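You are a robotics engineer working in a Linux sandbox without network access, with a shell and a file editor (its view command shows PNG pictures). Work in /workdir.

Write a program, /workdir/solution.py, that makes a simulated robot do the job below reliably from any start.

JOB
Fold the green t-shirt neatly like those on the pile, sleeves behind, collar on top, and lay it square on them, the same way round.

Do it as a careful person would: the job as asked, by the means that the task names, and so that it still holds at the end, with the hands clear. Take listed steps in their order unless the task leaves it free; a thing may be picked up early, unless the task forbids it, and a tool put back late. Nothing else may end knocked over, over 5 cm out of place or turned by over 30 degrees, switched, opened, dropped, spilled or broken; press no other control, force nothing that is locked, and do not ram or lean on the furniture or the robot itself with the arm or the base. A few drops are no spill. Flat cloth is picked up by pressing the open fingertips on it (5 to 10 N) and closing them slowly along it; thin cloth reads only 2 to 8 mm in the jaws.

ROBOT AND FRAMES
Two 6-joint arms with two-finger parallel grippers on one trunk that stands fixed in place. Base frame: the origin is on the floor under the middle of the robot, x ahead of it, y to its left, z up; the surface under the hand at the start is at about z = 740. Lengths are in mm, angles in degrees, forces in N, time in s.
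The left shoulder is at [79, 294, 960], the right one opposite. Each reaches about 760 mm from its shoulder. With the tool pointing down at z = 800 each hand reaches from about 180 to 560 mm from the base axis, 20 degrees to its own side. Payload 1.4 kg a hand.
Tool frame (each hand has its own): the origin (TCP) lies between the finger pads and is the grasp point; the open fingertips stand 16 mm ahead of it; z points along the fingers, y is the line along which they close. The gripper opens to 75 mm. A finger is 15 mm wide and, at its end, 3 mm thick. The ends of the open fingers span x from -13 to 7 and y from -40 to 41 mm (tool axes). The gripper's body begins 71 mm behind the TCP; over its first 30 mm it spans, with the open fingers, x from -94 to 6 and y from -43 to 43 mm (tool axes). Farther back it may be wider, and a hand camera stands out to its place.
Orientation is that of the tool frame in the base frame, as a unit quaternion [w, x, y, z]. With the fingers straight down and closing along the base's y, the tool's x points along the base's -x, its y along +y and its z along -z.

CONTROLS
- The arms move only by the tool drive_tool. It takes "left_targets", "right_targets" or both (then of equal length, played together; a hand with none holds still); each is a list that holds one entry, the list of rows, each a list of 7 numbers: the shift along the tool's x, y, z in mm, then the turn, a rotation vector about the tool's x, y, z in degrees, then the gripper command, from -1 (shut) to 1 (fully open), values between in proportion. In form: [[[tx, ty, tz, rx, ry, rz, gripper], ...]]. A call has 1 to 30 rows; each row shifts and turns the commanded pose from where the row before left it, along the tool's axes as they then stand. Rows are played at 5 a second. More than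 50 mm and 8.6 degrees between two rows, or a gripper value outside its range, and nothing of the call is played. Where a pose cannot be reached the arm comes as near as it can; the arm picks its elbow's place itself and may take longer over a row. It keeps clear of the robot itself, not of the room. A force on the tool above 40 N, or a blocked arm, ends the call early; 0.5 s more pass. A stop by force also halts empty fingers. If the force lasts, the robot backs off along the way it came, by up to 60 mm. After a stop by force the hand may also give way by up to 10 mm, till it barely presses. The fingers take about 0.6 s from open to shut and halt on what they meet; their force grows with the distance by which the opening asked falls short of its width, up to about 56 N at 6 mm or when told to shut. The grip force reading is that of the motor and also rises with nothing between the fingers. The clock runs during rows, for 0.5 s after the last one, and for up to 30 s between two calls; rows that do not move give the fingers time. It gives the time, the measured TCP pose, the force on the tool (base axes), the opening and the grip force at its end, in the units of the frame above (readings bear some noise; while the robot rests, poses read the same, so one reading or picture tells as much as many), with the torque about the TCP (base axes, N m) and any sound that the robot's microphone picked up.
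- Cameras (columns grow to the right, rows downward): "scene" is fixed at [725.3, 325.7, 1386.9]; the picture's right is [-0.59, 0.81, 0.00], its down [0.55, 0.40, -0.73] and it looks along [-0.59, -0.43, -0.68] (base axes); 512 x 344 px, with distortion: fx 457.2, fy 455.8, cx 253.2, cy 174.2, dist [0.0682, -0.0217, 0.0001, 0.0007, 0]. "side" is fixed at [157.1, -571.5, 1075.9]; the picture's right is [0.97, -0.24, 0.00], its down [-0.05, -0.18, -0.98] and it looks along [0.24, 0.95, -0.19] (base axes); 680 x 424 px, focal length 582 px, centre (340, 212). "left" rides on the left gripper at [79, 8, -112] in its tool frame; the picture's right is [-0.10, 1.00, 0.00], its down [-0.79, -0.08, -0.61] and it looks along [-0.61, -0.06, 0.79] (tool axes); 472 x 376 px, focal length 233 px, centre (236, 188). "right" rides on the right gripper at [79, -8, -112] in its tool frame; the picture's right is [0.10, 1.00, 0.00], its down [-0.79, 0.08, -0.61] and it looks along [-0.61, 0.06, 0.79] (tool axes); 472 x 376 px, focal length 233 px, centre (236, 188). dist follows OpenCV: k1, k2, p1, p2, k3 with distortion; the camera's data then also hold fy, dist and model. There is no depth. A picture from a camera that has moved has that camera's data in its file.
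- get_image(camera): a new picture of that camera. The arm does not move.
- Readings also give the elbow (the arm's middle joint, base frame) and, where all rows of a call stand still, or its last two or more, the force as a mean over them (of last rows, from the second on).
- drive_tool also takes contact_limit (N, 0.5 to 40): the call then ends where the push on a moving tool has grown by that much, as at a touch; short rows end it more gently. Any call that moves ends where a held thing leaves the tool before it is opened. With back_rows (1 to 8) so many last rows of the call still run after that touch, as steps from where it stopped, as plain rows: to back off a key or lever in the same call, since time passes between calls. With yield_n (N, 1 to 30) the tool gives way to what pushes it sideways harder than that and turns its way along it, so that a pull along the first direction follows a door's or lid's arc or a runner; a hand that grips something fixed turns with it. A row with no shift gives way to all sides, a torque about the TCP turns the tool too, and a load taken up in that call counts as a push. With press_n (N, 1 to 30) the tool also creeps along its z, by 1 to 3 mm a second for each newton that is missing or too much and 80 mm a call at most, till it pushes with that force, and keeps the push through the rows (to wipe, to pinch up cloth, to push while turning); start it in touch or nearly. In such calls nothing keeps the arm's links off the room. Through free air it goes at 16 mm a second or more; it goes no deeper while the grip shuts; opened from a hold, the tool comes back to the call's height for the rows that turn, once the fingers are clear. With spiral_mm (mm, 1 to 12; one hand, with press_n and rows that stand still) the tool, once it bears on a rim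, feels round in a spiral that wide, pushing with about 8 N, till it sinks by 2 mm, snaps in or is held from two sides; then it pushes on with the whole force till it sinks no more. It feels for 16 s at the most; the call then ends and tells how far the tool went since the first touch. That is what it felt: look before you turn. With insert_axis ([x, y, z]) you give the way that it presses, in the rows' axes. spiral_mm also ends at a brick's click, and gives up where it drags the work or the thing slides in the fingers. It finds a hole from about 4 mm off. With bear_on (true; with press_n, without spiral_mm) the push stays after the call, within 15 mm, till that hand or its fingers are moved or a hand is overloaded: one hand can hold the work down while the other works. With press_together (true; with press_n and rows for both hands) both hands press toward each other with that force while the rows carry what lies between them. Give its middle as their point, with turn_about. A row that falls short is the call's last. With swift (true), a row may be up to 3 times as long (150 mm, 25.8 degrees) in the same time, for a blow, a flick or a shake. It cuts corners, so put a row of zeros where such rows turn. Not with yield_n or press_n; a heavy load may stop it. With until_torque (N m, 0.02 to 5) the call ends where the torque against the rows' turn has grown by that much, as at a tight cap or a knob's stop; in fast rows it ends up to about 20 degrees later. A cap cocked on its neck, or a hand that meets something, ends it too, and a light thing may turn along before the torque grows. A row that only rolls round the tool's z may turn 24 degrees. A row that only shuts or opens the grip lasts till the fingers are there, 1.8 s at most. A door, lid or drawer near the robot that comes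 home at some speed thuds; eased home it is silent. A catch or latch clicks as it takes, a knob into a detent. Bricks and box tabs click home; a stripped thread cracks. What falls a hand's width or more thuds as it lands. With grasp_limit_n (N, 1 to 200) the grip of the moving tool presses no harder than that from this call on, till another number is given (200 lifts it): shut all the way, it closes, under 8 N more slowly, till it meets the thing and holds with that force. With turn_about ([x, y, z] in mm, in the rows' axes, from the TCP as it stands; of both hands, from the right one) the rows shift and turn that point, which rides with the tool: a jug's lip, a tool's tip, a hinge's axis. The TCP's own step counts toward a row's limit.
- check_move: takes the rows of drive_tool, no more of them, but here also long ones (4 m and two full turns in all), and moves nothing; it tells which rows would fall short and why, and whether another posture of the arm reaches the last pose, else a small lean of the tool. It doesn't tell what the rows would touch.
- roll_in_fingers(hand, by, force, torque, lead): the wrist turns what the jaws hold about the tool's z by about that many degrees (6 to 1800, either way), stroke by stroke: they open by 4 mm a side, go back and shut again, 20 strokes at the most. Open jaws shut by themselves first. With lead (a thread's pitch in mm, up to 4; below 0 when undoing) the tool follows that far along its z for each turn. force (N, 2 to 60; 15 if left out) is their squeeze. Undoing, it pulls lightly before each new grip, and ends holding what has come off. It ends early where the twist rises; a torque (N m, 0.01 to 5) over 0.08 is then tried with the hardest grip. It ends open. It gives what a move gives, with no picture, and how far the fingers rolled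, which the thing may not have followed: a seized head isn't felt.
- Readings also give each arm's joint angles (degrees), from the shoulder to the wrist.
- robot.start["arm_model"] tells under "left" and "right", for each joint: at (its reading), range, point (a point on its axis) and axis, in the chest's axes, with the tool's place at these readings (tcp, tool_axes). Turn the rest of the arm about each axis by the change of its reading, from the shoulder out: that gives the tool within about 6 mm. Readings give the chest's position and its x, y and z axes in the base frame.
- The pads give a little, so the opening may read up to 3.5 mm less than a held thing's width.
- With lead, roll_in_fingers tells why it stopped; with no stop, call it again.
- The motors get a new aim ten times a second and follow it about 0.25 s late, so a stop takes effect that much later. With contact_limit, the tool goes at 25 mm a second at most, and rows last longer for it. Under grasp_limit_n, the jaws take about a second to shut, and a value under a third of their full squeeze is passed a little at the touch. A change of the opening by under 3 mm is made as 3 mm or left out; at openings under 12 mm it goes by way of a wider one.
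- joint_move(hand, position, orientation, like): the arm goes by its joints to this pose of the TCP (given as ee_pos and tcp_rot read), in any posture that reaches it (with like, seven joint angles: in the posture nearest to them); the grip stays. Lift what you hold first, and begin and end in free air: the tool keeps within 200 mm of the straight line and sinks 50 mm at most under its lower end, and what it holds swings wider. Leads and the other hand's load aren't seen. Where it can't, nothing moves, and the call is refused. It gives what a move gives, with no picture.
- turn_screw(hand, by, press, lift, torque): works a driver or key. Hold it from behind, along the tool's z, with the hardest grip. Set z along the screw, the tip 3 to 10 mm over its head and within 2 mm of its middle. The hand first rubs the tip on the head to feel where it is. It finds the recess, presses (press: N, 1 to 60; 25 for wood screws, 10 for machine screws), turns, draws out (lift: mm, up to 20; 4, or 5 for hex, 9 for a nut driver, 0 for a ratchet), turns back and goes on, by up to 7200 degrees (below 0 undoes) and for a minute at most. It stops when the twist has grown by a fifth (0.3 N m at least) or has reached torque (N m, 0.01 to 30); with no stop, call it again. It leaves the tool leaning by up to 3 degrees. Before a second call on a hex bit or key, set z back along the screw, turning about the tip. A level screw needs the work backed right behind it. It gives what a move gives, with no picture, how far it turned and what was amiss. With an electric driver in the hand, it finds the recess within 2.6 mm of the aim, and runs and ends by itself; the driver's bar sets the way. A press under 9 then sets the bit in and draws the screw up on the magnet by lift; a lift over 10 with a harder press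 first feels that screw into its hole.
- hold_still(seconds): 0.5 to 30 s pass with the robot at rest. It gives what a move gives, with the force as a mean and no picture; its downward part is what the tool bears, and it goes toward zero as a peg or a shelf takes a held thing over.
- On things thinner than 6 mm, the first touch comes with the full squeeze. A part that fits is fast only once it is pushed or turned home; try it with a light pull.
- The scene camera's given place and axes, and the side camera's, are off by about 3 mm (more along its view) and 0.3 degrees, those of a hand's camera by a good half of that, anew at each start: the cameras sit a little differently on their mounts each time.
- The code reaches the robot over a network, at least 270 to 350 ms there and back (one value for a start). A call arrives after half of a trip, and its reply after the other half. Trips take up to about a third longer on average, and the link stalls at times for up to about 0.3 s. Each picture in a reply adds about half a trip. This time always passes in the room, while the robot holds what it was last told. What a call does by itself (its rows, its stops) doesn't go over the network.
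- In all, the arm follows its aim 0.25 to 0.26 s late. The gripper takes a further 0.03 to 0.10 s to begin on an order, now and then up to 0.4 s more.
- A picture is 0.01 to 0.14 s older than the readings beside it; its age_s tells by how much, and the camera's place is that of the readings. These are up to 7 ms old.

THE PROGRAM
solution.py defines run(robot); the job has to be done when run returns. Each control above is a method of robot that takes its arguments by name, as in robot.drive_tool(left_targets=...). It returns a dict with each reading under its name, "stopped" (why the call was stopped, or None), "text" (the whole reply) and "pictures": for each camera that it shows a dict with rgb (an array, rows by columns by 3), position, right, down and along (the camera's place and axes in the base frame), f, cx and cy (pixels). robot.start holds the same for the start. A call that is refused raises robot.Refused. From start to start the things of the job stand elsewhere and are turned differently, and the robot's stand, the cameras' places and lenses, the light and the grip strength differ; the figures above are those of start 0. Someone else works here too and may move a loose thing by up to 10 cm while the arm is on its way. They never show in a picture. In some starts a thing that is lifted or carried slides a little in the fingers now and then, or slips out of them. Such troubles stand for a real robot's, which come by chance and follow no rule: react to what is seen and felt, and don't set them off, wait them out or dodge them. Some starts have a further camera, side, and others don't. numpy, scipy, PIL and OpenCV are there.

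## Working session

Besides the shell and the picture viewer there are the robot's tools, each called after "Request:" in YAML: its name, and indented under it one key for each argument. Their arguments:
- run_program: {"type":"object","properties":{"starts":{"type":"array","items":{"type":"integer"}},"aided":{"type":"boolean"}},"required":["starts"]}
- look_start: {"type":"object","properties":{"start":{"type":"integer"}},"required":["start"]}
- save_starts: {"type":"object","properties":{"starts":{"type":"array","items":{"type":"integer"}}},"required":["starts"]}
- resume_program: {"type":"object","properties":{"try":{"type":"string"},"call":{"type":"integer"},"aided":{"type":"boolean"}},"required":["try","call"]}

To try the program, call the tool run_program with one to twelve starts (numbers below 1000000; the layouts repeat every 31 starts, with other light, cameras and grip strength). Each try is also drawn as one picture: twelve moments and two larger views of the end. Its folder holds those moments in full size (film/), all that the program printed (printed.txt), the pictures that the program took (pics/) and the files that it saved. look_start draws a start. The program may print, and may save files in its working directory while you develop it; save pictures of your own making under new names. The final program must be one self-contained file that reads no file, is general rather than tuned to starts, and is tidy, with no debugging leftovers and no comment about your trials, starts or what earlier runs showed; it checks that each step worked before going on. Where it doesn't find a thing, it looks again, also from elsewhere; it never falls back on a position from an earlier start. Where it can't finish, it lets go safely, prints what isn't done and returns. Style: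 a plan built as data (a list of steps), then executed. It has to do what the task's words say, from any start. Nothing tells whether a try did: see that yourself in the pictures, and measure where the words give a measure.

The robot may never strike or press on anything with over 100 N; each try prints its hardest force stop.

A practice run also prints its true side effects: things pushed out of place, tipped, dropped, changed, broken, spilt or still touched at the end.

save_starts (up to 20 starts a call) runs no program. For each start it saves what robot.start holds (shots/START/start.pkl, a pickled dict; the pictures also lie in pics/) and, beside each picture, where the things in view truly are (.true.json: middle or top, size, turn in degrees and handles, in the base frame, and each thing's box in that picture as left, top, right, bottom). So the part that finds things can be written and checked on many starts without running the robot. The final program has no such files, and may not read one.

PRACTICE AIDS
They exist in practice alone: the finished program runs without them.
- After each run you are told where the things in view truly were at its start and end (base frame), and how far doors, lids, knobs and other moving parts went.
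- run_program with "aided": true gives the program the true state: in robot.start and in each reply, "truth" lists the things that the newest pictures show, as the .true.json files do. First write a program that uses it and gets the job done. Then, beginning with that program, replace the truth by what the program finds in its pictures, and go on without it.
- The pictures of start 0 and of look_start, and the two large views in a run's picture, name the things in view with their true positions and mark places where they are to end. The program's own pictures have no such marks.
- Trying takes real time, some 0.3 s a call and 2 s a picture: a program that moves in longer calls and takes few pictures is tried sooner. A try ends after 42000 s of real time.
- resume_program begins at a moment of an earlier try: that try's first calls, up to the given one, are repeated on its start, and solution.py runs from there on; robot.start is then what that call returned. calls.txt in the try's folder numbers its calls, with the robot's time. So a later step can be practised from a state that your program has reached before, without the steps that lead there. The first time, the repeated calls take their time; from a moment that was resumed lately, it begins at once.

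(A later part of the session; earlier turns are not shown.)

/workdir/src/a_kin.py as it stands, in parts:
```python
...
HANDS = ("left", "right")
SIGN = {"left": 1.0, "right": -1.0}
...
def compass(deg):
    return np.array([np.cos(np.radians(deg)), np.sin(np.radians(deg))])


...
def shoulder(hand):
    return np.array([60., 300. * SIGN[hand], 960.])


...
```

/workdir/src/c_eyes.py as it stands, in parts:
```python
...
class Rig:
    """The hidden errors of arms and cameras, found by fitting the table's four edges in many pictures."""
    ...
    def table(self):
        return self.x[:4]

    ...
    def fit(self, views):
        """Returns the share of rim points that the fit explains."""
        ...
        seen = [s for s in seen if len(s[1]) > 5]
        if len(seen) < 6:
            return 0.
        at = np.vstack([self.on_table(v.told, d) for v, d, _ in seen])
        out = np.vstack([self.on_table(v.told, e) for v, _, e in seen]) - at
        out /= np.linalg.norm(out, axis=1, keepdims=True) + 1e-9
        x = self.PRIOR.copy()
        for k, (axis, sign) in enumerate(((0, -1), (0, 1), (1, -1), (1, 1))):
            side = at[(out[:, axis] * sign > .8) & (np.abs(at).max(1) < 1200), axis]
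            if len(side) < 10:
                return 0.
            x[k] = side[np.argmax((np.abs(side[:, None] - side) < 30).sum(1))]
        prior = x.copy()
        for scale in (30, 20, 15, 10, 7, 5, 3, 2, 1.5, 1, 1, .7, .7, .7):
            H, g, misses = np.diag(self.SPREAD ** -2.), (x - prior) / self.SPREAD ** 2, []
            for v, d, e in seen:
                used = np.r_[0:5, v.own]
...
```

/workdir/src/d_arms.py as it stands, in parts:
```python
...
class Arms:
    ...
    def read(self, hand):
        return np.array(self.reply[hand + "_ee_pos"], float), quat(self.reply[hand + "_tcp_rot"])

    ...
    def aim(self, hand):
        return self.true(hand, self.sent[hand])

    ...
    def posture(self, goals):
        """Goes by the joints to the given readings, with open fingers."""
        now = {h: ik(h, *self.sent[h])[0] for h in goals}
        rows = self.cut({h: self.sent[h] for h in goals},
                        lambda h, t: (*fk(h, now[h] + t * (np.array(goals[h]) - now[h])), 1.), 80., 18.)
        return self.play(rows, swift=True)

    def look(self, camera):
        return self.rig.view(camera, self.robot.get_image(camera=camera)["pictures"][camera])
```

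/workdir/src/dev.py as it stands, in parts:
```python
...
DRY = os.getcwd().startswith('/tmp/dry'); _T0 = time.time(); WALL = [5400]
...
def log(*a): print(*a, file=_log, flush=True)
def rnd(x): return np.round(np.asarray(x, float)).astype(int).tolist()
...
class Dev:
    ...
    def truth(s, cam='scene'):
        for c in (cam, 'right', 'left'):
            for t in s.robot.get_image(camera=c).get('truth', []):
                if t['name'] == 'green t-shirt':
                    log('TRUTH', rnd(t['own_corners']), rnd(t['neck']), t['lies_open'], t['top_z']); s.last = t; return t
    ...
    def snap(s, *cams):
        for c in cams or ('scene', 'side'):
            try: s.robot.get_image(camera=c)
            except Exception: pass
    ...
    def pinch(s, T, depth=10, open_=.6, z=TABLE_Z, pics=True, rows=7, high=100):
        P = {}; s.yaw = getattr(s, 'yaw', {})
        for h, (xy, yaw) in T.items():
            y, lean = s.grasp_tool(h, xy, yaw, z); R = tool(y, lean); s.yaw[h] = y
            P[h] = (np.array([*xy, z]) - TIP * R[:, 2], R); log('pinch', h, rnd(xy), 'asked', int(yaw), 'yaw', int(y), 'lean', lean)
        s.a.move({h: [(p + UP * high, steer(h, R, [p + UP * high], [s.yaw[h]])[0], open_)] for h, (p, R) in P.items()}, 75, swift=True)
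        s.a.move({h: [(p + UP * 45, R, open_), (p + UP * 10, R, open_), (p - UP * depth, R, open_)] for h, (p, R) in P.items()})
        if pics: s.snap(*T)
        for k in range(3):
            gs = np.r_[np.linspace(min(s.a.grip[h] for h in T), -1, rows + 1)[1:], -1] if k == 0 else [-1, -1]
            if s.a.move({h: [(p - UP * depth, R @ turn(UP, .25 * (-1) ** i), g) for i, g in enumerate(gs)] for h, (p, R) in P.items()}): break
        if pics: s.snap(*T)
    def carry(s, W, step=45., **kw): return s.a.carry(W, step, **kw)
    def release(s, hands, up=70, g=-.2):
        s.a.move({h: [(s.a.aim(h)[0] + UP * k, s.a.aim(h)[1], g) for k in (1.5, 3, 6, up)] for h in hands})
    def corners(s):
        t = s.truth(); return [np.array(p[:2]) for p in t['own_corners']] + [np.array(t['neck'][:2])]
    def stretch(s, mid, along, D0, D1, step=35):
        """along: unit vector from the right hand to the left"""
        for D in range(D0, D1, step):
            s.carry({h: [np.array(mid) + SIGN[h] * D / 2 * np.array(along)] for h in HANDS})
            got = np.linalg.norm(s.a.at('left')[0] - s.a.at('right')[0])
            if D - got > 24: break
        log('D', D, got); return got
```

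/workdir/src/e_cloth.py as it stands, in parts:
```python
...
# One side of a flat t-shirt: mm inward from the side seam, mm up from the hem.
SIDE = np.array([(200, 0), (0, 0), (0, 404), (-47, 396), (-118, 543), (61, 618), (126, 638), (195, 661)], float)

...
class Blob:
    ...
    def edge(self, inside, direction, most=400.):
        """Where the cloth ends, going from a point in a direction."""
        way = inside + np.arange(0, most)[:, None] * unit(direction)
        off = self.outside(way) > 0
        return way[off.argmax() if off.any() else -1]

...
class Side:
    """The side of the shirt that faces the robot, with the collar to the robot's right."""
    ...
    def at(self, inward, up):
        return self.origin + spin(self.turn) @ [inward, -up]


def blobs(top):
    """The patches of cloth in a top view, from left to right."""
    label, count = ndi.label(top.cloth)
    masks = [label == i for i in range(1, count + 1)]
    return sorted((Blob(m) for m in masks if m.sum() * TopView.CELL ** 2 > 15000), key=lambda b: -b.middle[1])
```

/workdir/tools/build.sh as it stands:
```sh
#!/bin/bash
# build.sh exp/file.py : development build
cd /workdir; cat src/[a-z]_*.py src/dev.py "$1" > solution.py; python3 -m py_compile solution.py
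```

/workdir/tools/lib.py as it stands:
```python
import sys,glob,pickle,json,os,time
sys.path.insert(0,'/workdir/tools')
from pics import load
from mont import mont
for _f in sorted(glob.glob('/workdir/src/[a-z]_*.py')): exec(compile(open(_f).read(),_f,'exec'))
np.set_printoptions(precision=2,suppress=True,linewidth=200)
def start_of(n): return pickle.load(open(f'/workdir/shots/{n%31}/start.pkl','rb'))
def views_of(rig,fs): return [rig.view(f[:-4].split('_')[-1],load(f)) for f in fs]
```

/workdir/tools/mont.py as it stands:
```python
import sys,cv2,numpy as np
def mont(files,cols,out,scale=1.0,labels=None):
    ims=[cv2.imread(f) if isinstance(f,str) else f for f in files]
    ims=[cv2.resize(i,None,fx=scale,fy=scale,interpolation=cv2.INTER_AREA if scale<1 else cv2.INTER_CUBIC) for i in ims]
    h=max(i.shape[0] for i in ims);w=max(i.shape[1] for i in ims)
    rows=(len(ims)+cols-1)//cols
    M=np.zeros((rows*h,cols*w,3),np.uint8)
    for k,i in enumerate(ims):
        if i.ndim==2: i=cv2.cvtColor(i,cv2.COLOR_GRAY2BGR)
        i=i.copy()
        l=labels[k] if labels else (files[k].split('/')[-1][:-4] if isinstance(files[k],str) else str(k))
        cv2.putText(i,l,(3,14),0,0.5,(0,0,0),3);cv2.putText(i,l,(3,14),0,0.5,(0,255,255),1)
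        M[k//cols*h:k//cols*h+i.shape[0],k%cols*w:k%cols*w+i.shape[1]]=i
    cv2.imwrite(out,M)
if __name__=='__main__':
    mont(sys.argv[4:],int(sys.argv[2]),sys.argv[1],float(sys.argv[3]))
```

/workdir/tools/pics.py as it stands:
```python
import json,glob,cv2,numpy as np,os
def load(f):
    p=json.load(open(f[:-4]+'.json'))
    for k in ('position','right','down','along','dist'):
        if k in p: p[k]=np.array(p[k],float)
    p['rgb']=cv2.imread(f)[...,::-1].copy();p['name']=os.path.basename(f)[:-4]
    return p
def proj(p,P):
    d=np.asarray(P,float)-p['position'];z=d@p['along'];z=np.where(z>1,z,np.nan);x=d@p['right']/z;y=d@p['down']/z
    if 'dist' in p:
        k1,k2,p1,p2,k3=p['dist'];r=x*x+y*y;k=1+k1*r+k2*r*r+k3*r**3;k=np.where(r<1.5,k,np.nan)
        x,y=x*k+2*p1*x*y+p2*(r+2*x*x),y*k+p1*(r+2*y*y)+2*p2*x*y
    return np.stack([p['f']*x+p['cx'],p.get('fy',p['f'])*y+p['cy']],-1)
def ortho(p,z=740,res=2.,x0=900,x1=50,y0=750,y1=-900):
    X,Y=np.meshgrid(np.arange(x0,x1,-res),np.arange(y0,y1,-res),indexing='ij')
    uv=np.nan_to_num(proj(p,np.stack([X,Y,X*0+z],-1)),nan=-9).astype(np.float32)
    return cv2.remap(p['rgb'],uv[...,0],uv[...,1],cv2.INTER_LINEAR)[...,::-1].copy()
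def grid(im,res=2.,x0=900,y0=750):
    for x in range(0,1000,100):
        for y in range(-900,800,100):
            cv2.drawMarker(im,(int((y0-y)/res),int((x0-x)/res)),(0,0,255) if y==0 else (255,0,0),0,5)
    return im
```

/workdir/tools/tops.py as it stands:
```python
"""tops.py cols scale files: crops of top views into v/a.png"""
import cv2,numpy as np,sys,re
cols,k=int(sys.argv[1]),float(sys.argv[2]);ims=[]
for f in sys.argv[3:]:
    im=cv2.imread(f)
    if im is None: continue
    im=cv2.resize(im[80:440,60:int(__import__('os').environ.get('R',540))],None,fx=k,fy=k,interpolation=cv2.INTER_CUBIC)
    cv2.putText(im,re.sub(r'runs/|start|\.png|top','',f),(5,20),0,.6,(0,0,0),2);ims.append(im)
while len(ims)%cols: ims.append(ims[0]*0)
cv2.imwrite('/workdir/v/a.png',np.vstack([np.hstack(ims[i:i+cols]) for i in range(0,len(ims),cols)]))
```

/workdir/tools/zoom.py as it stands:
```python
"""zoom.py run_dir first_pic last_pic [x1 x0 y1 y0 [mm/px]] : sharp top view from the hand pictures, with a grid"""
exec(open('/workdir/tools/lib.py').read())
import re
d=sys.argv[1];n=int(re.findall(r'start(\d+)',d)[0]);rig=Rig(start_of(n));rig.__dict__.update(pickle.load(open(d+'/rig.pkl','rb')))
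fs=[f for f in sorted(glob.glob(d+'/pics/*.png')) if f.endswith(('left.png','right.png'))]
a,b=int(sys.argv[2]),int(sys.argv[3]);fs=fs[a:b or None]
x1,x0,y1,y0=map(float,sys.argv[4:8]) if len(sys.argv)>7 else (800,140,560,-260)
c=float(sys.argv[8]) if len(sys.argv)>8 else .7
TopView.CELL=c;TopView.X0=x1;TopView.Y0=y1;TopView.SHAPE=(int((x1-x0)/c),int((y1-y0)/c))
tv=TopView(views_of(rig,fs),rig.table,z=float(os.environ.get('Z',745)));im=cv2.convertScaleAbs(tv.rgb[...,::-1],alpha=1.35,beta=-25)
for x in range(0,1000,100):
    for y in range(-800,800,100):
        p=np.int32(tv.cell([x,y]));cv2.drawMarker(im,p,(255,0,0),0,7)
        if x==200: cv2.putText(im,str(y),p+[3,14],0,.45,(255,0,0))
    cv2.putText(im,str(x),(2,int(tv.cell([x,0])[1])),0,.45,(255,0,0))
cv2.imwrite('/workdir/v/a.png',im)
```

View /workdir/v/a.png

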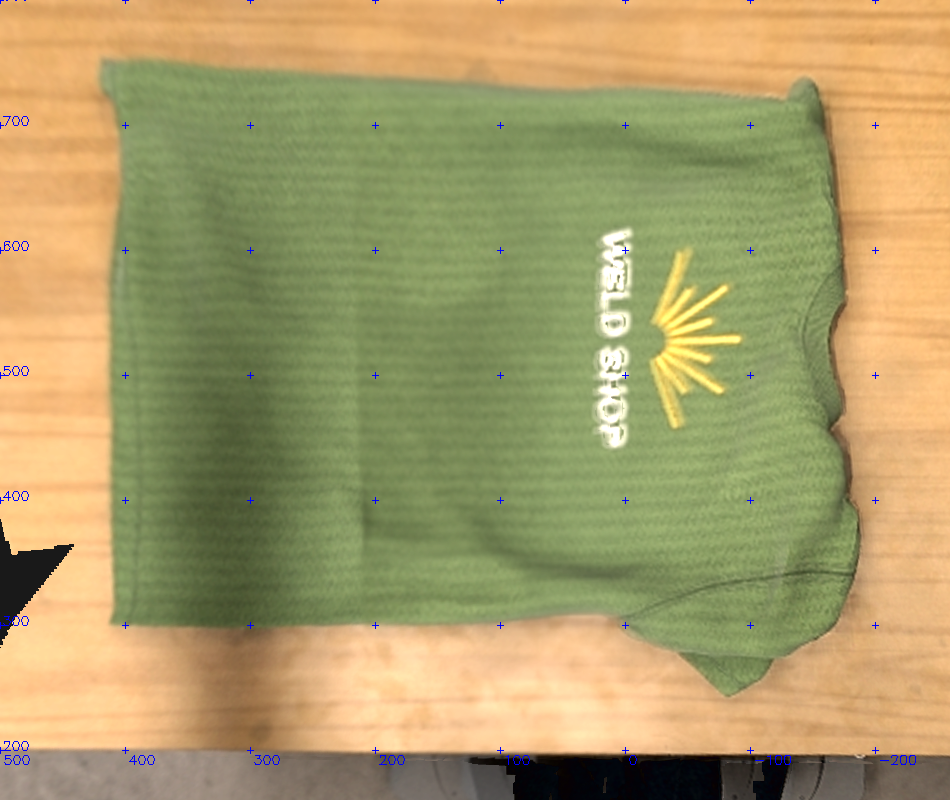

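View /workdir/v/b.png

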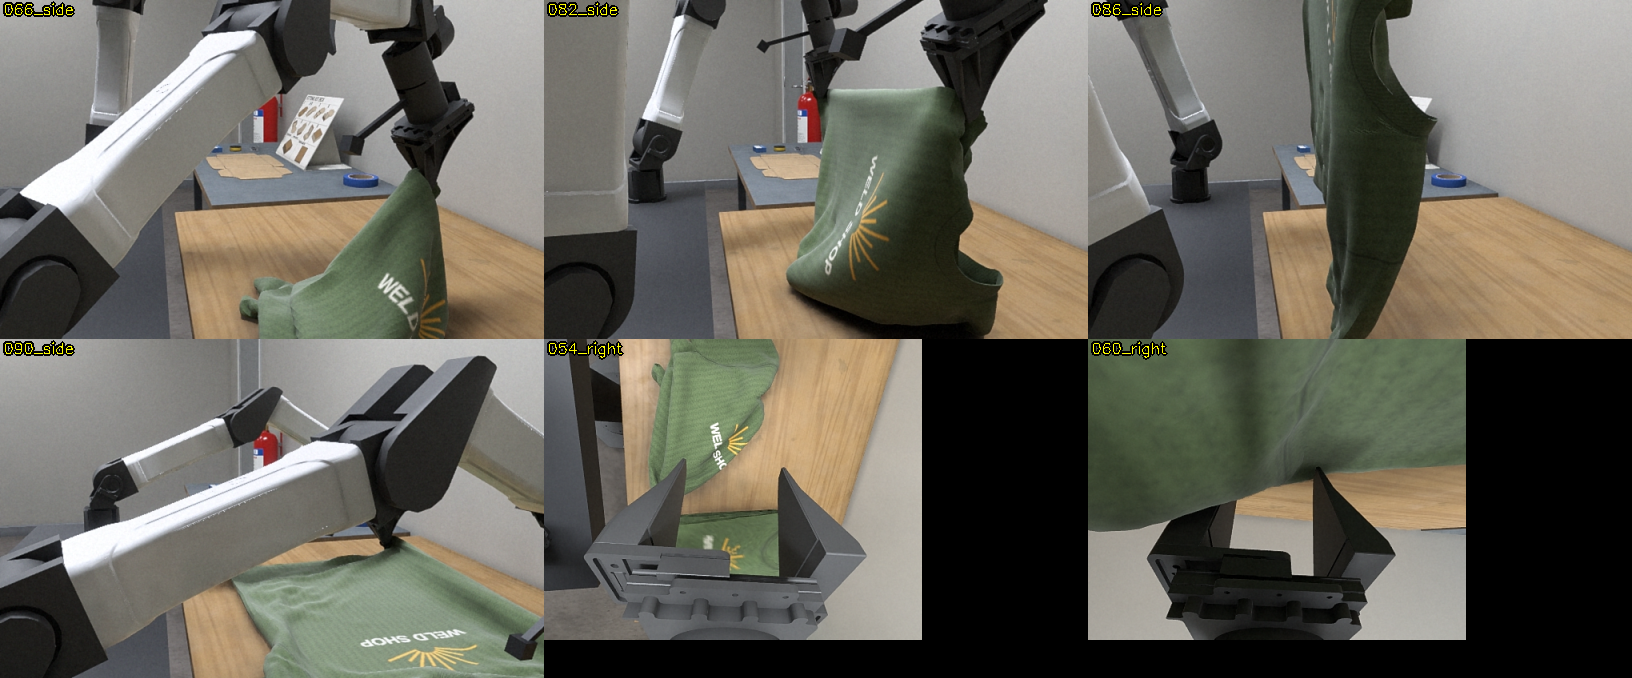

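```bash
cd /workdir
python3 - <<'E'
s=open('src/c_eyes.py').read()
s=s.replace("side = at[(out[:, axis] * sign > .8) & (np.abs(at).max(1) < 1200), axis]","beyond = ((at - [500, 0])[:, axis] * sign > 200) & (np.abs(at).max(1) < 1200)\n            side = at[(out[:, axis] * sign > .8) & beyond, axis]")
open('src/c_eyes.py','w').write(s)
s=open('src/e_cloth.py').read()
s=s.replace("(126, 638), (195, 661)]","(140, 643)]")
open('src/e_cloth.py','w').write(s)
s=open('src/dev.py').read()
s=s.replace("""        P = {}; s.yaw = getattr(s, 'yaw', {})
""","""        P = {}; s.yaw = getattr(s, 'yaw', {})
        idle = [h for h in HANDS if h not in T and s.a.grip[h] > -.9]
        if idle: s.a.posture({h: [-25, 5, 75, 84, 90, 60] for h in idle})
""")
open('src/dev.py','w').write(s)
E
cat > exp/e7.py <<'E'
def heap_points(d):
    P0=np.array([334+193j,448+83j,302+122j,417+260j,537+116j]);P=np.array([complex(*p) for p in d.corners()])
    k=[0,1,2,4];P0=P0[k];P=P[k]
    r=np.vdot(P0-P0.mean(),P-P.mean());r/=abs(r)
    def f(x,y): z=(complex(x,y)-P0.mean())*r+P.mean();return np.array([z.real,z.imag])
    return f,np.degrees(np.angle(r))
def both(d,path,yc,D,dz=0,**k): return d.carry({h:[(w[0],yc+SIGN[h]*D/2,w[1]-(dz if h=='right' and w[1]>800 else 0)) for w in path] for h in HANDS},**k)
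def side_of(d,top,y=420):
    s=Side(blobs(top)[0],d.rig.table);log('side',s.origin,s.turn,s.fit,rnd(np.nan_to_num(s.miss,nan=-1)))
    if DRY: s.origin,s.turn,s.fit=np.array([310.,y]),0,1
    return s
def op1(d):
    a=d.a;yc=min(130,d.rig.table[3]-330)
    f,rot=heap_points(d);sh=f(550,165)
    goal=np.array([min(sh[0],480),0]);goal[1]=-300+np.sqrt(570**2-(goal[0]-60)**2);goal[1]=min(goal[1],sh[1]-60)
    tip=f(385,-132);d.pinch({'right':(tip,rot)},open_=.8,pics=False)
    d.carry({'right':[(*tip,790),(*(tip+(goal-sh)*1.15),790)]});d.release(['right']);top,t=d.top()
    f,rot=heap_points(d);b=blobs(top)[0];sh=b.edge(f(500,165),compass(rot))-12*compass(rot);log('shoulder',sh,f(550,165))
    d.pinch({'right':(sh,rot+5)},open_=.3)
    p=a.aim('right')[0]
    d.carry({'right':[(p[0],p[1],830),(p[0]+10,p[1]-70,950,rot-20)]})
    H1,H2,S1,S2,N=d.corners();a.look('left')
    d.pinch({'left':(H1+12*compass(rot),rot-20)},open_=.3)
    p=a.aim('right')[0]
    d.carry({'right':[(p[0],p[1]-40,980),(420,yc-190,1000,-50)],'left':[(*a.aim('left')[0][:2],850),(420,yc+190,1080,-20)]})
    for D in range(540,700,30):
        d.carry({h:[(420,yc+SIGN[h]*D/2,1040+SIGN[h]*40)] for h in HANDS});got=np.linalg.norm(a.at('left')[0]-a.at('right')[0])
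        if np.hypot(D,80)-got>22: break
    D=np.sqrt(got**2-80**2)+5;log('D',got);d.snap()
    both(d,[(380,1310),(290,1310)],yc,D,80);d.snap();d.truth()
    both(d,[(280,1220),(380,1110),(580,910),(680,850),(690,785)],yc,D,80)
    d.release(HANDS);top,t=d.top();return top
def op2(d,top):
    a=d.a;yc=min(130,d.rig.table[3]-340);s=side_of(d,top)
    if s.fit<.7: return
    d.pinch({'left':(s.at(82,16),s.turn+90),'right':(s.at(82,608),s.turn+90)},open_=.3)
    d.carry({h:[a.aim(h)[0]+[0,0,60]] for h in HANDS})
    D=d.stretch((400,yc,950),(0,1,0),590,700,20)+5;d.snap()
    both(d,[(380,1250),(275,1240)],yc,D);d.snap();d.truth()
    both(d,[(255,1180),(335,1100),(560,880),(650,790),(665,772)],yc,D)
    d.snap();d.release(HANDS);top,t=d.top();return top
def op3(d,top):
    a=d.a;s=side_of(d,top)
    if s.fit<.7: return
    b=blobs(top)[0];across=compass(s.turn)
    width=[(b.edge(s.at(100,v),across)-s.at(0,v))@across for v in (40,150,300,450,560)];log('width',rnd(width))
    if DRY: width=[370]*5
    out=max(-85,d.rig.table[0]+25-s.at(0,540)[0],222-s.at(0,540)[0]);P={'left':(14,16),'right':(out,543+(out+118)*.42-20)}
    F={'left':width[1]-282-5,'right':width[3]-282-5}
    d.pinch({h:(s.at(*P[h]),s.turn) for h in HANDS},open_=.3)
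    W={}
    for h in HANDS:
        r=F[h]-P[h][0];W[h]=[(*s.at(F[h]-r*np.cos(t),P[h][1]),768+(r*.8-8)*np.sin(t)+8*t/np.pi) for t in np.radians([30,60,90,120,150,180])]
    d.carry(W,35.);d.snap();d.release(HANDS);top,t=d.top();return top
@guarded
def run(robot):
    WALL[0]=2400
    if robot.start['clock']>1 or DRY and '_start31' in os.getcwd():
        d=Dev(robot,'013_start0');a=d.a
        d.pinch({'left':((470,392),90)},open_=.3,pics=False)
        d.carry({'left':[(470,400,775),(490,560,775)]});d.release(['left']);top,t=d.top()
    else:
        d=Dev(robot);top=op1(d)
    top=op2(d,top)
    if top: top=op3(d,top)
E
tools/build.sh exp/e7.py; python3 tools/dry.py 4 31;  cut -c1-170 /tmp/dry/x_start31/log.txt | grep -v TRUTH | sed 's/err \[0, 0, 0\] F \[[-0-9, ]*\]//g; s/real   0//' | tail -22
```

```text
4 sim 117 cpu 2.5 0 slack
31 sim 63 cpu 1.7 0 slack
 29.2s  rows 1 [''] | l [400, 465, 950] lean 0  gap 6.0 | r [400, -205, 950] lean 0  gap 6.0
 30.2s  rows 1 [''] | l [400, 475, 950] lean 0  gap 6.0 | r [400, -215, 950] lean 0  gap 6.0
D 690 689.9944564216512
 33.6s  rows 13 [''] | l [275, 477, 1240] lean 51  gap 6.0 | r [275, -217, 1240] lean 50  gap 6.0
 38.2s  rows 19 [''] | l [665, 477, 772] lean 33  gap 6.0 | r [665, -218, 772] lean 25  gap 6.0
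 40.0s  rows 5 [''] | l [665, 477, 842] lean 33  gap 30.0 | r [665, -218, 842] lean 25  gap 30.0
 43.0s  rows 11 [''] | l [406, 265, 1095] lean 17  gap 75.0 | r [396, -255, 1093] lean 15  gap 75.0
 44.2s  rows 2 [''] | l [397, 198, 1123] lean 26  gap 75.0 | r [389, -201, 1118] lean 25  gap 75.0
 45.4s  rows 2 [''] | l [387, 95, 1120] lean 25  gap 75.0 | r [383, -104, 1111] lean 22  gap 75.0
side [465.8 307.7] -42.13333333333333 0.4166666666666667 [20, 14, 8, 4, 1, 0, 2, 4, 2, 1, 5, 11, 6, 4, 10, 18, 19, 9, 2, 2, 4, 12, 20, 24, 22, 11, 4, 3, 13, 24, 14, 4, 10
width [100, 100, 278, 208, 114]
pinch left [324, 404] asked 0 yaw 1 lean 0.0
pinch right [225, -117] asked 0 yaw -2 lean -25.0
 47.4s  rows 6 [''] | l [324, 404, 856] lean 0  gap 48.8 | r [232, -117, 855] lean 23  gap 48.8
 49.0s  rows 4 [''] | l [324, 404, 746] lean 0  gap 48.8 | r [232, -117, 744] lean 24  gap 48.8
 51.4s  rows 8 [''] | l [324, 404, 746] lean 0  gap 6.0 | r [232, -117, 744] lean 24  gap 6.0
 56.6s  rows 22 [''] | l [462, 404, 776] lean 0  gap 6.0 | r [561, -117, 776] lean 15  gap 6.0
 58.4s  rows 5 [''] | l [462, 404, 846] lean 0  gap 30.0 | r [561, -117, 846] lean 15  gap 30.0
 60.4s  rows 6 [''] | l [406, 265, 1095] lean 17  gap 75.0 | r [396, -255, 1093] lean 15  gap 75.0
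 61.6s  rows 2 [''] | l [397, 198, 1123] lean 26  gap 75.0 | r [389, -201, 1118] lean 25  gap 75.0
 62.8s  rows 2 [''] | l [387, 95, 1120] lean 25  gap 75.0 | r [383, -104, 1111] lean 22  gap 75.0
wall 1
```

```bash
cd /workdir; cat > /tmp/t.py <<'E'
exec(open('/workdir/tools/lib.py').read())
rig=Rig(start_of(4));fs=[f for f in sorted(glob.glob('runs/013_start4/pics/*.png')) if not '/000_' in f][:21]
print(rig.fit(views_of(rig,fs)),rig.x[:5])
E
python3 /tmp/t.py; tail -3 runs/013_start0/calls.txt
```

```text
0.7322083639031548 [ 145.87  839.13 -792.41  502.01    0.28]
89 92.2 s get_image
90 92.6 s get_image
91 93.4 s get_image
```

Request:
resume_program:
  try: "013_start0"
  call: 91
  aided: true

```text
start 0: the program ran to its end; ended at 114 s after 16 calls; force stops 0; side effects: none; picture: runs/014_start0/film.png
truly, at the start (base frame, mm): green t-shirt middle [424.0, 78.0, 761.0], its own corners (two of the hem, then the upper outer ends) [[334.0, 193.0, 741.0], [448.0, 83.0, 745.0], [302.0, 122.0, 744.0], [417.0, 260.0, 741.0]], the middle of its top edge [537.0, 116.0, 741.0], 24% lying open
truly, at the end (base frame, mm): green t-shirt middle [513.0, 215.0, 748.0], its own corners (two of the hem, then the upper outer ends) [[745.0, 556.0, 742.0], [345.0, 572.0, 742.0], [263.0, 47.0, 746.0], [617.0, 67.0, 741.0]], the middle of its top edge [482.0, -30.0, 742.0], 70% lying open
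```

Request:
run_program:
  starts: [4]
  aided: true

```text
start 4: the program ran to its end; ended at 99 s after 84 calls; force stops 0; side effects: none; picture: runs/015_start4/film.png
truly, at the start (base frame, mm): green t-shirt middle [377.0, 16.0, 761.0], its own corners (two of the hem, then the upper outer ends) [[294.0, 136.0, 741.0], [401.0, 20.0, 745.0], [257.0, 67.0, 744.0], [380.0, 197.0, 741.0]], the middle of its top edge [492.0, 46.0, 741.0], 24% lying open; folded green t-shirt middle [439.0, -482.0, 769.0], turned -80.0 degrees; folded green t-shirt middle [441.0, -470.0, 749.0], turned -82.0 degrees
truly, at the end (base frame, mm): green t-shirt middle [527.0, 62.0, 748.0], its own corners (two of the hem, then the upper outer ends) [[756.0, 417.0, 742.0], [317.0, 385.0, 746.0], [286.0, -119.0, 741.0], [544.0, -51.0, 744.0]], the middle of its top edge [548.0, -60.0, 748.0], 70% lying open
```

```bash
cd /workdir; for s in 014_start0 015_start4; do echo == $s; cat runs/$s/log.txt | cut -c1-200 | grep -v 'gap 7[45]' | tail -32; done; R=480 python3 tools/tops.py 3 1.3 runs/014_start0/top*.png runs/015_start4/top*.png
```

```text
== 014_start0
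resumed 013_start0 93.4 [[3, -1, 0], [1, 0, -2]] {'left': 1.0, 'right': 1.0}
pinch left [470, 392] asked 90 yaw 87 lean 0.0
 97.5s real   2 rows 6  | l [467, 389, 859] lean 0 err [-3, -3, 3] F [-1, 0, -1] gap 49.0
 99.1s real   8 rows 4  | l [474, 391, 759] lean 0 err [4, -1, 13] F [0, -1, 4] gap 49.0
101.5s real  57 rows 8  | l [473, 391, 759] lean 0 err [3, -1, 13] F [-1, -1, 5] gap 3.2
103.4s real  36 rows 5  | l [490, 556, 778] lean 7 err [0, -4, 3] F [-4, -4, 0] gap 3.2
105.2s real  31 rows 5  | l [488, 555, 834] lean 7 err [-2, -5, -11] F [4, 4, -1] gap 30.2
TRUTH [[745, 556, 742], [345, 572, 742], [263, 47, 746], [617, 67, 741]] [482, -30, 742] 0.7 786.0
side [375.4 563.5] -7.366666666666666 0.5595238095238095 [22, 23, 23, 22, 23, 26, 25, 20, 16, 14, 12, 9, 7, 6, 4, 3, 3, 6, 12, 15, 17, 6, 4, 1, 5, 7, 11, 9, 8, 7, 6, 4, 3, 3, 1, 2, 2, 1, 1, 2, 0, 0, 1
wall 1184
== 015_start4
   -0.    -0.2   -0.2   -0.2   -0.1    0.     0. ]
TRUTH [[294, 136, 741], [401, 20, 745], [257, 67, 744], [380, 197, 741]] [492, 46, 741] 0.24 818.0
pinch right [325, -191] asked -3 yaw -2 lean 0.0
 33.2s real   1 rows 5  | r [328, -190, 864] lean 0 err [3, 1, 8] F [3, 1, 2] gap 68.0
 34.9s real  14 rows 4  | r [331, -188, 760] lean 1 err [7, 3, 14] F [-4, -2, 11] gap 67.8
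 37.5s real  82 rows 8  | r [333, -178, 758] lean 3 err [8, 13, 12] F [0, 0, 9] gap 6.3
 39.0s real  49 rows 3  | r [297, -254, 789] lean 0 err [5, 7, -1] F [5, 2, -1] gap 6.1
 40.8s real  39 rows 5  | r [290, -260, 856] lean 0 err [-3, 2, -4] F [1, 2, -2] gap 30.1
TRUTH [[267, 68, 742], [375, -66, 745], [232, -11, 744], [398, 190, 741]] [475, -13, 741] 0.28 807.0
TRUTH [[267, 68, 742], [375, -66, 745], [232, -11, 744], [398, 190, 741]] [475, -13, 741] 0.28 807.0
shoulder [487.8  27.7] [482.8  27.8]
pinch right [488, 28] asked 3 yaw 2 lean 15.0
 54.1s real   1 rows 5  | r [481, 24, 859] lean 17 err [-3, -4, 4] F [-2, -2, -1] gap 49.0
 55.9s real  11 rows 4  | r [489, 28, 763] lean 16 err [6, 1, 17] F [-4, -4, 3] gap 49.0
 58.9s real  45 rows 8  | r [490, 30, 761] lean 16 err [7, 3, 15] F [-6, -5, 3] gap 5.0
 61.4s real  38 rows 5  | r [490, -44, 935] lean 16 err [-4, -2, -15] F [-2, 0, -4] gap 4.8
TRUTH [[267, 68, 742], [375, -66, 745], [232, -11, 744], [475, 21, 768]] [435, -20, 814] 0.21 960.0
pinch left [279, 68] asked -21 yaw -21 lean -5.0
 64.8s real  36 rows 6 ['left hand out of reach, approached as far as the arm can: row 6 (row 6: the arm would meet the other arm; shor'] | l [283, 79, 862] lean 0 err [3, 12, 6] F [-3, 2, 0] gap 49.0
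 66.5s real  27 rows 4  | l [286, 62, 761] lean 3 err [6, -6, 15] F [0, 1, 8] gap 48.9
 69.6s real  44 rows 8  | l [284, 58, 761] lean 4 err [3, -9, 15] F [3, 0, 8] gap 4.6
 73.9s real  59 rows 14  | r [421, -62, 995] lean 17 err [1, -2, -5] F [6, 2, 1] gap 4.8 | l [421, 312, 1077] lean 23 err [1, -8, -3] F [-1, -1, -1] gap 2.2
 75.3s real  16 rows 2  | l [418, 389, 1079] lean 23 err [-2, -12, -1] F [-8, -4, -7] gap 2.2 | r [419, -135, 997] lean 17 err [-1, 5, -3] F [7, 5, 3] gap 5.0
 76.4s real  12 rows 1  | l [419, 396, 1077] lean 23 err [-1, -19, -3] F [-7, -6, -7] gap 2.2 | r [420, -144, 999] lean 18 err [1, 11, -1] F [3, 4, 1] gap 5.0
D 544.9832129083941
 80.0s real  36 rows 8  | l [291, 390, 1309] lean 64 err [1, -12, -1] F [1, -3, 4] gap 2.2 | r [292, -137, 1233] lean 46 err [2, 5, 2] F [2, -1, 4] gap 5.0
TRUTH [[310, 407, 1284], [310, 378, 868], [258, -104, 775], [296, -45, 1082]] [265, -52, 1120] 0.11 1329.0
 87.2s real  84 rows 22  | l [694, 391, 790] lean 40 err [4, -11, 5] F [-1, -1, 0] gap 2.2 | r [684, -135, 775] lean 42 err [-6, 7, -9] F [16, 3, -4] gap 4.8
 89.2s real  29 rows 5  | l [692, 393, 842] lean 39 err [2, -9, -13] F [-1, 1, -2] gap 30.3 | r [686, -139, 841] lean 42 err [-4, 3, -14] F [-2, 0, -4] gap 29.8
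TRUTH [[756, 417, 742], [317, 385, 746], [286, -119, 741], [544, -51, 744]] [548, -60, 748] 0.7 798.0
side [293.7 388.7] 1.5166666666666666 0.5747126436781609 [5, 4, 4, 2, 0, 1, 3, 5, 6, 4, 1, 3, 5, 5, 4, 6, 7, 3, 1, 0, 2, 1, 1, 1, 1, 1, 1, 1, 1, 1, 1, 1, 0, 0, 1, 1, 1, 2, 2, 0, 1, 1, 1, 0, 2, 2, 5, 9
wall 754
```

View /workdir/v/a.png

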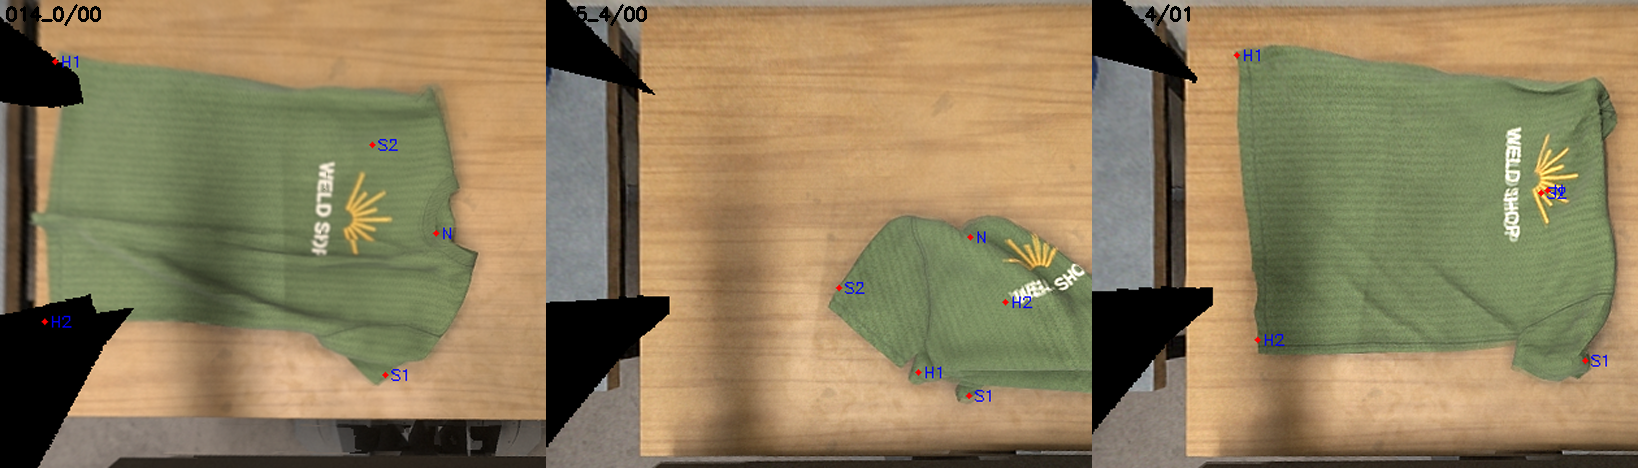

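```bash
cd /workdir
cat > src/dev_ops.py <<'E'
def heap_points(d):
    P0=np.array([334+193j,448+83j,302+122j,417+260j,537+116j]);P=np.array([complex(*p) for p in d.corners()])
    k=[0,1,2,4];P0=P0[k];P=P[k]
    r=np.vdot(P0-P0.mean(),P-P.mean());r/=abs(r)
    def f(x,y): z=(complex(x,y)-P0.mean())*r+P.mean();return np.array([z.real,z.imag])
    return f,np.degrees(np.angle(r))
def both(d,path,yc,D,dz=0,**k): return d.carry({h:[(w[0],yc+SIGN[h]*D/2,w[1]-(dz if h=='right' and w[1]>800 else 0)) for w in path] for h in HANDS},**k)
def side_of(d,top,y=420):
    s=Side(blobs(top)[0],d.rig.table);log('side',s.origin,s.turn,s.fit,rnd(np.nan_to_num(s.miss,nan=-1)))
    if DRY: s.origin,s.turn,s.fit=np.array([310.,y]),0,1
    return s
def op3(d,top):
    a=d.a;s=side_of(d,top)
    if s.fit<.7: return
    b=blobs(top)[0];across=compass(s.turn)
    width=[(b.edge(s.at(100,v),across)-s.at(0,v))@across for v in (40,150,300,450,560)];log('width',rnd(width))
    if DRY: width=[370]*5
    out=max(-85,d.rig.table[0]+25-s.at(0,540)[0],222-s.at(0,540)[0]);P={'left':(14,16),'right':(out,543+(out+118)*.42-20)}
    F={'left':width[1]-282-5,'right':width[3]-282-5}
    d.pinch({h:(s.at(*P[h]),s.turn) for h in HANDS},open_=.3)
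    W={}
    for h in HANDS:
        r=F[h]-P[h][0];W[h]=[(*s.at(F[h]-r*np.cos(t),P[h][1]),768+(r*.8-8)*np.sin(t)+8*t/np.pi) for t in np.radians([30,60,90,120,150,180])]
    d.carry(W,35.);d.snap();d.release(HANDS);top,t=d.top();return top
E
sed -i 's#src/dev.py "$1"#src/dev.py src/dev_ops.py "$1"#' tools/build.sh
python3 tools/zoom.py runs/014_start0 -7 0 800 160 640 -160 .8; tail -2 runs/014_start0/calls.txt
```

```text
106 112.6 s get_image
107 113.3 s get_image
```

View /workdir/v/a.png

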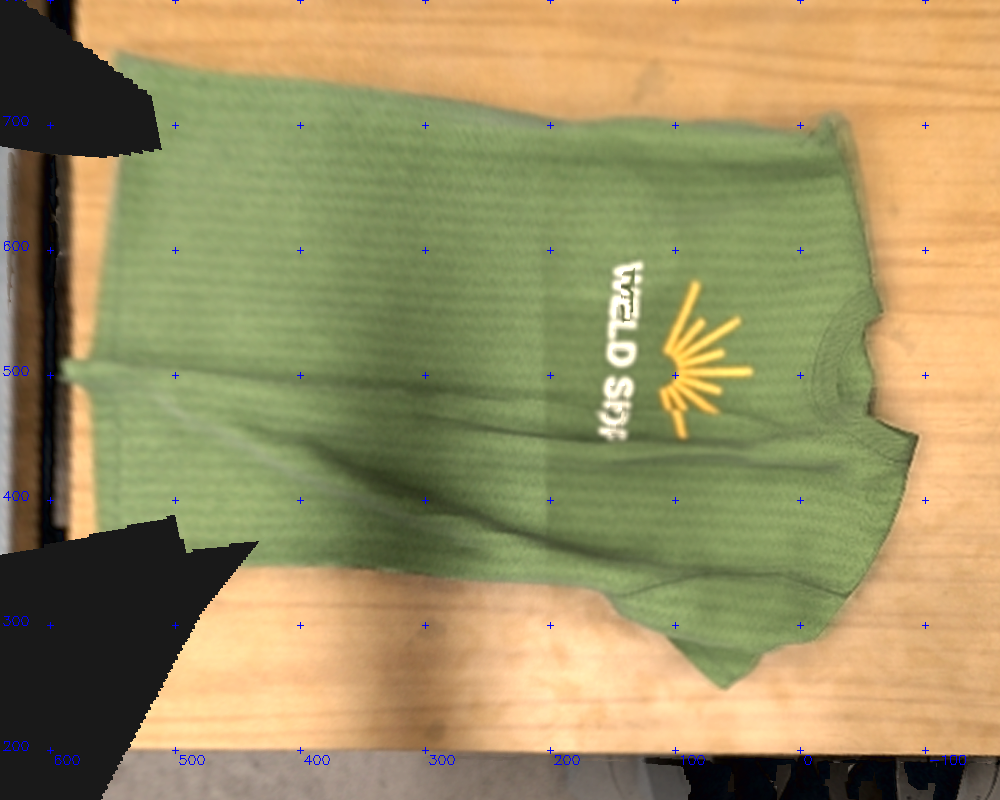

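```bash
cd /workdir; cat > exp/e8.py <<'E'
@guarded
def run(robot):
    WALL[0]=2400
    d=Dev(robot,'014_start0');a=d.a;yc=150
    d.pinch({'left':((440,550),86),'right':((368,-50),86)},open_=.2)
    d.carry({h:[a.aim(h)[0]+[0,0,60]] for h in HANDS})
    D=d.stretch((400,yc+40,950),(0,1,0),610,700,15)-3;d.snap()
    both(d,[(380,1250),(275,1240)],yc,D);d.snap();d.truth()
    both(d,[(255,1180),(335,1100),(560,880),(650,790),(665,772)],yc,D)
    d.snap();d.release(HANDS);top,t=d.top()
    op3(d,top)
E
tools/build.sh exp/e8.py; python3 tools/dry.py 0
```

```text
0 sim 46 cpu 1.4 0 slack
```

Request:
resume_program:
  try: "014_start0"
  call: 107
  aided: true

```text
start 0: the program ran to its end; ended at 152 s after 33 calls; force stops 0; side effects: none; picture: runs/016_start0/film.png
truly, at the start (base frame, mm): green t-shirt middle [424.0, 78.0, 761.0], its own corners (two of the hem, then the upper outer ends) [[334.0, 193.0, 741.0], [448.0, 83.0, 745.0], [302.0, 122.0, 744.0], [417.0, 260.0, 741.0]], the middle of its top edge [537.0, 116.0, 741.0], 24% lying open
truly, at the end (base frame, mm): green t-shirt middle [513.0, 131.0, 745.0], its own corners (two of the hem, then the upper outer ends) [[339.0, 497.0, 742.0], [593.0, 483.0, 746.0], [481.0, -62.0, 753.0], [299.0, -20.0, 741.0]], the middle of its top edge [547.0, -172.0, 742.0], 72% lying open
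```

```bash
cd /workdir; cat runs/016_start0/log.txt | cut -c1-200 | grep -v 'gap 7[45]' | tail -32;  python3 tools/zoom.py runs/016_start0 -7 0 800 160 560 -260 .8; python3 tools/mont.py v/b.png 3 .8 $(ls runs/016_start0/pics/*.png | grep -E 'side|scene' | tail -7)
```

```text
resumed 014_start0 113.3 [[1, 1, -2], [3, 1, 0]] {'left': 1.0, 'right': 1.0}
pinch left [440, 550] asked 86 yaw 83 lean 0.0
pinch right [368, -50] asked 86 yaw 84 lean 0.0
116.3s real   2 rows 9  | l [441, 546, 858] lean 0 err [1, -4, 2] F [-1, -1, 0] gap 45.4 | r [370, -50, 862] lean 1 err [3, 0, 6] F [1, 1, 2] gap 45.0
117.9s real   6 rows 4  | l [444, 551, 760] lean 0 err [4, 1, 13] F [-2, -1, 5] gap 45.4 | r [371, -48, 758] lean 0 err [3, 2, 12] F [1, 1, 6] gap 45.0
121.3s real  41 rows 8  | l [444, 550, 760] lean 0 err [4, 1, 13] F [-3, -2, 4] gap 3.6 | r [373, -48, 758] lean 0 err [5, 2, 12] F [0, -1, 5] gap 3.2
123.5s real  18 rows 2  | l [436, 545, 796] lean 1 err [-4, -5, -10] F [-1, 0, -3] gap 3.6 | r [367, -53, 799] lean 0 err [0, -3, -7] F [-1, 0, -2] gap 3.2
125.1s real  18 rows 4  | l [398, 494, 942] lean 1 err [-2, -1, -8] F [1, 0, -3] gap 3.6 | r [401, -112, 942] lean 0 err [1, 3, -8] F [-3, 0, -5] gap 3.2
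126.2s real  11 rows 1  | l [400, 498, 948] lean 0 err [0, -5, -2] F [-4, -4, -3] gap 3.6 | r [404, -118, 947] lean 0 err [4, 5, -3] F [6, 5, 3] gap 3.2
127.2s real  12 rows 1  | l [400, 503, 953] lean 0 err [0, -7, 3] F [-6, -5, -3] gap 3.6 | r [403, -124, 946] lean 0 err [3, 6, -4] F [4, 5, 0] gap 3.2
128.3s real   9 rows 1  | l [399, 506, 952] lean 1 err [-1, -11, 2] F [-10, -10, -4] gap 3.6 | r [403, -128, 947] lean 1 err [3, 9, -3] F [4, 5, 1] gap 3.2
129.4s real   7 rows 1  | l [398, 510, 951] lean 2 err [-2, -15, 2] F [-6, -8, -3] gap 3.6 | r [404, -132, 946] lean 1 err [4, 13, -3] F [5, 7, 1] gap 3.2
D 670 642.3771349341325
134.0s real  39 rows 14  | l [276, 464, 1237] lean 49 err [1, -6, -3] F [2, -3, -2] gap 3.4 | r [276, -163, 1238] lean 50 err [1, 6, -2] F [3, 1, 4] gap 3.0
TRUTH [[277, 498, 882], [271, 489, 1153], [247, -59, 1046], [296, -23, 759]] [276, -168, 1098] 0.1 1244.0
140.3s real  60 rows 19  | l [663, 464, 776] lean 32 err [-2, -5, 4] F [-16, -4, 1] gap 3.4 | r [664, -162, 776] lean 29 err [-1, 8, 4] F [-15, -1, 1] gap 3.0
143.1s real  15 rows 5  | l [661, 467, 823] lean 32 err [-4, -3, -19] F [-1, 0, -2] gap 30.4 | r [664, -167, 832] lean 28 err [-1, 3, -10] F [-5, -1, 0] gap 30.0
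TRUTH [[339, 497, 742], [593, 483, 746], [481, -62, 753], [299, -20, 741]] [547, -172, 742] 0.72 774.0
side [321.5 484.9] -0.5999999999999999 0.5747126436781609 [0, 0, 0, 0, 0, 1, 1, 1, 1, 1, 3, 5, 7, 13, 22, 22, 23, 10, 4, 4, 4, 2, 2, 2, 1, 1, 1, 1, 2, 2, 3, 2, 2, 2, 2, 2, 2, 2, 2, 1, 1, 4, 5, 5, 7, 7
wall 398
```

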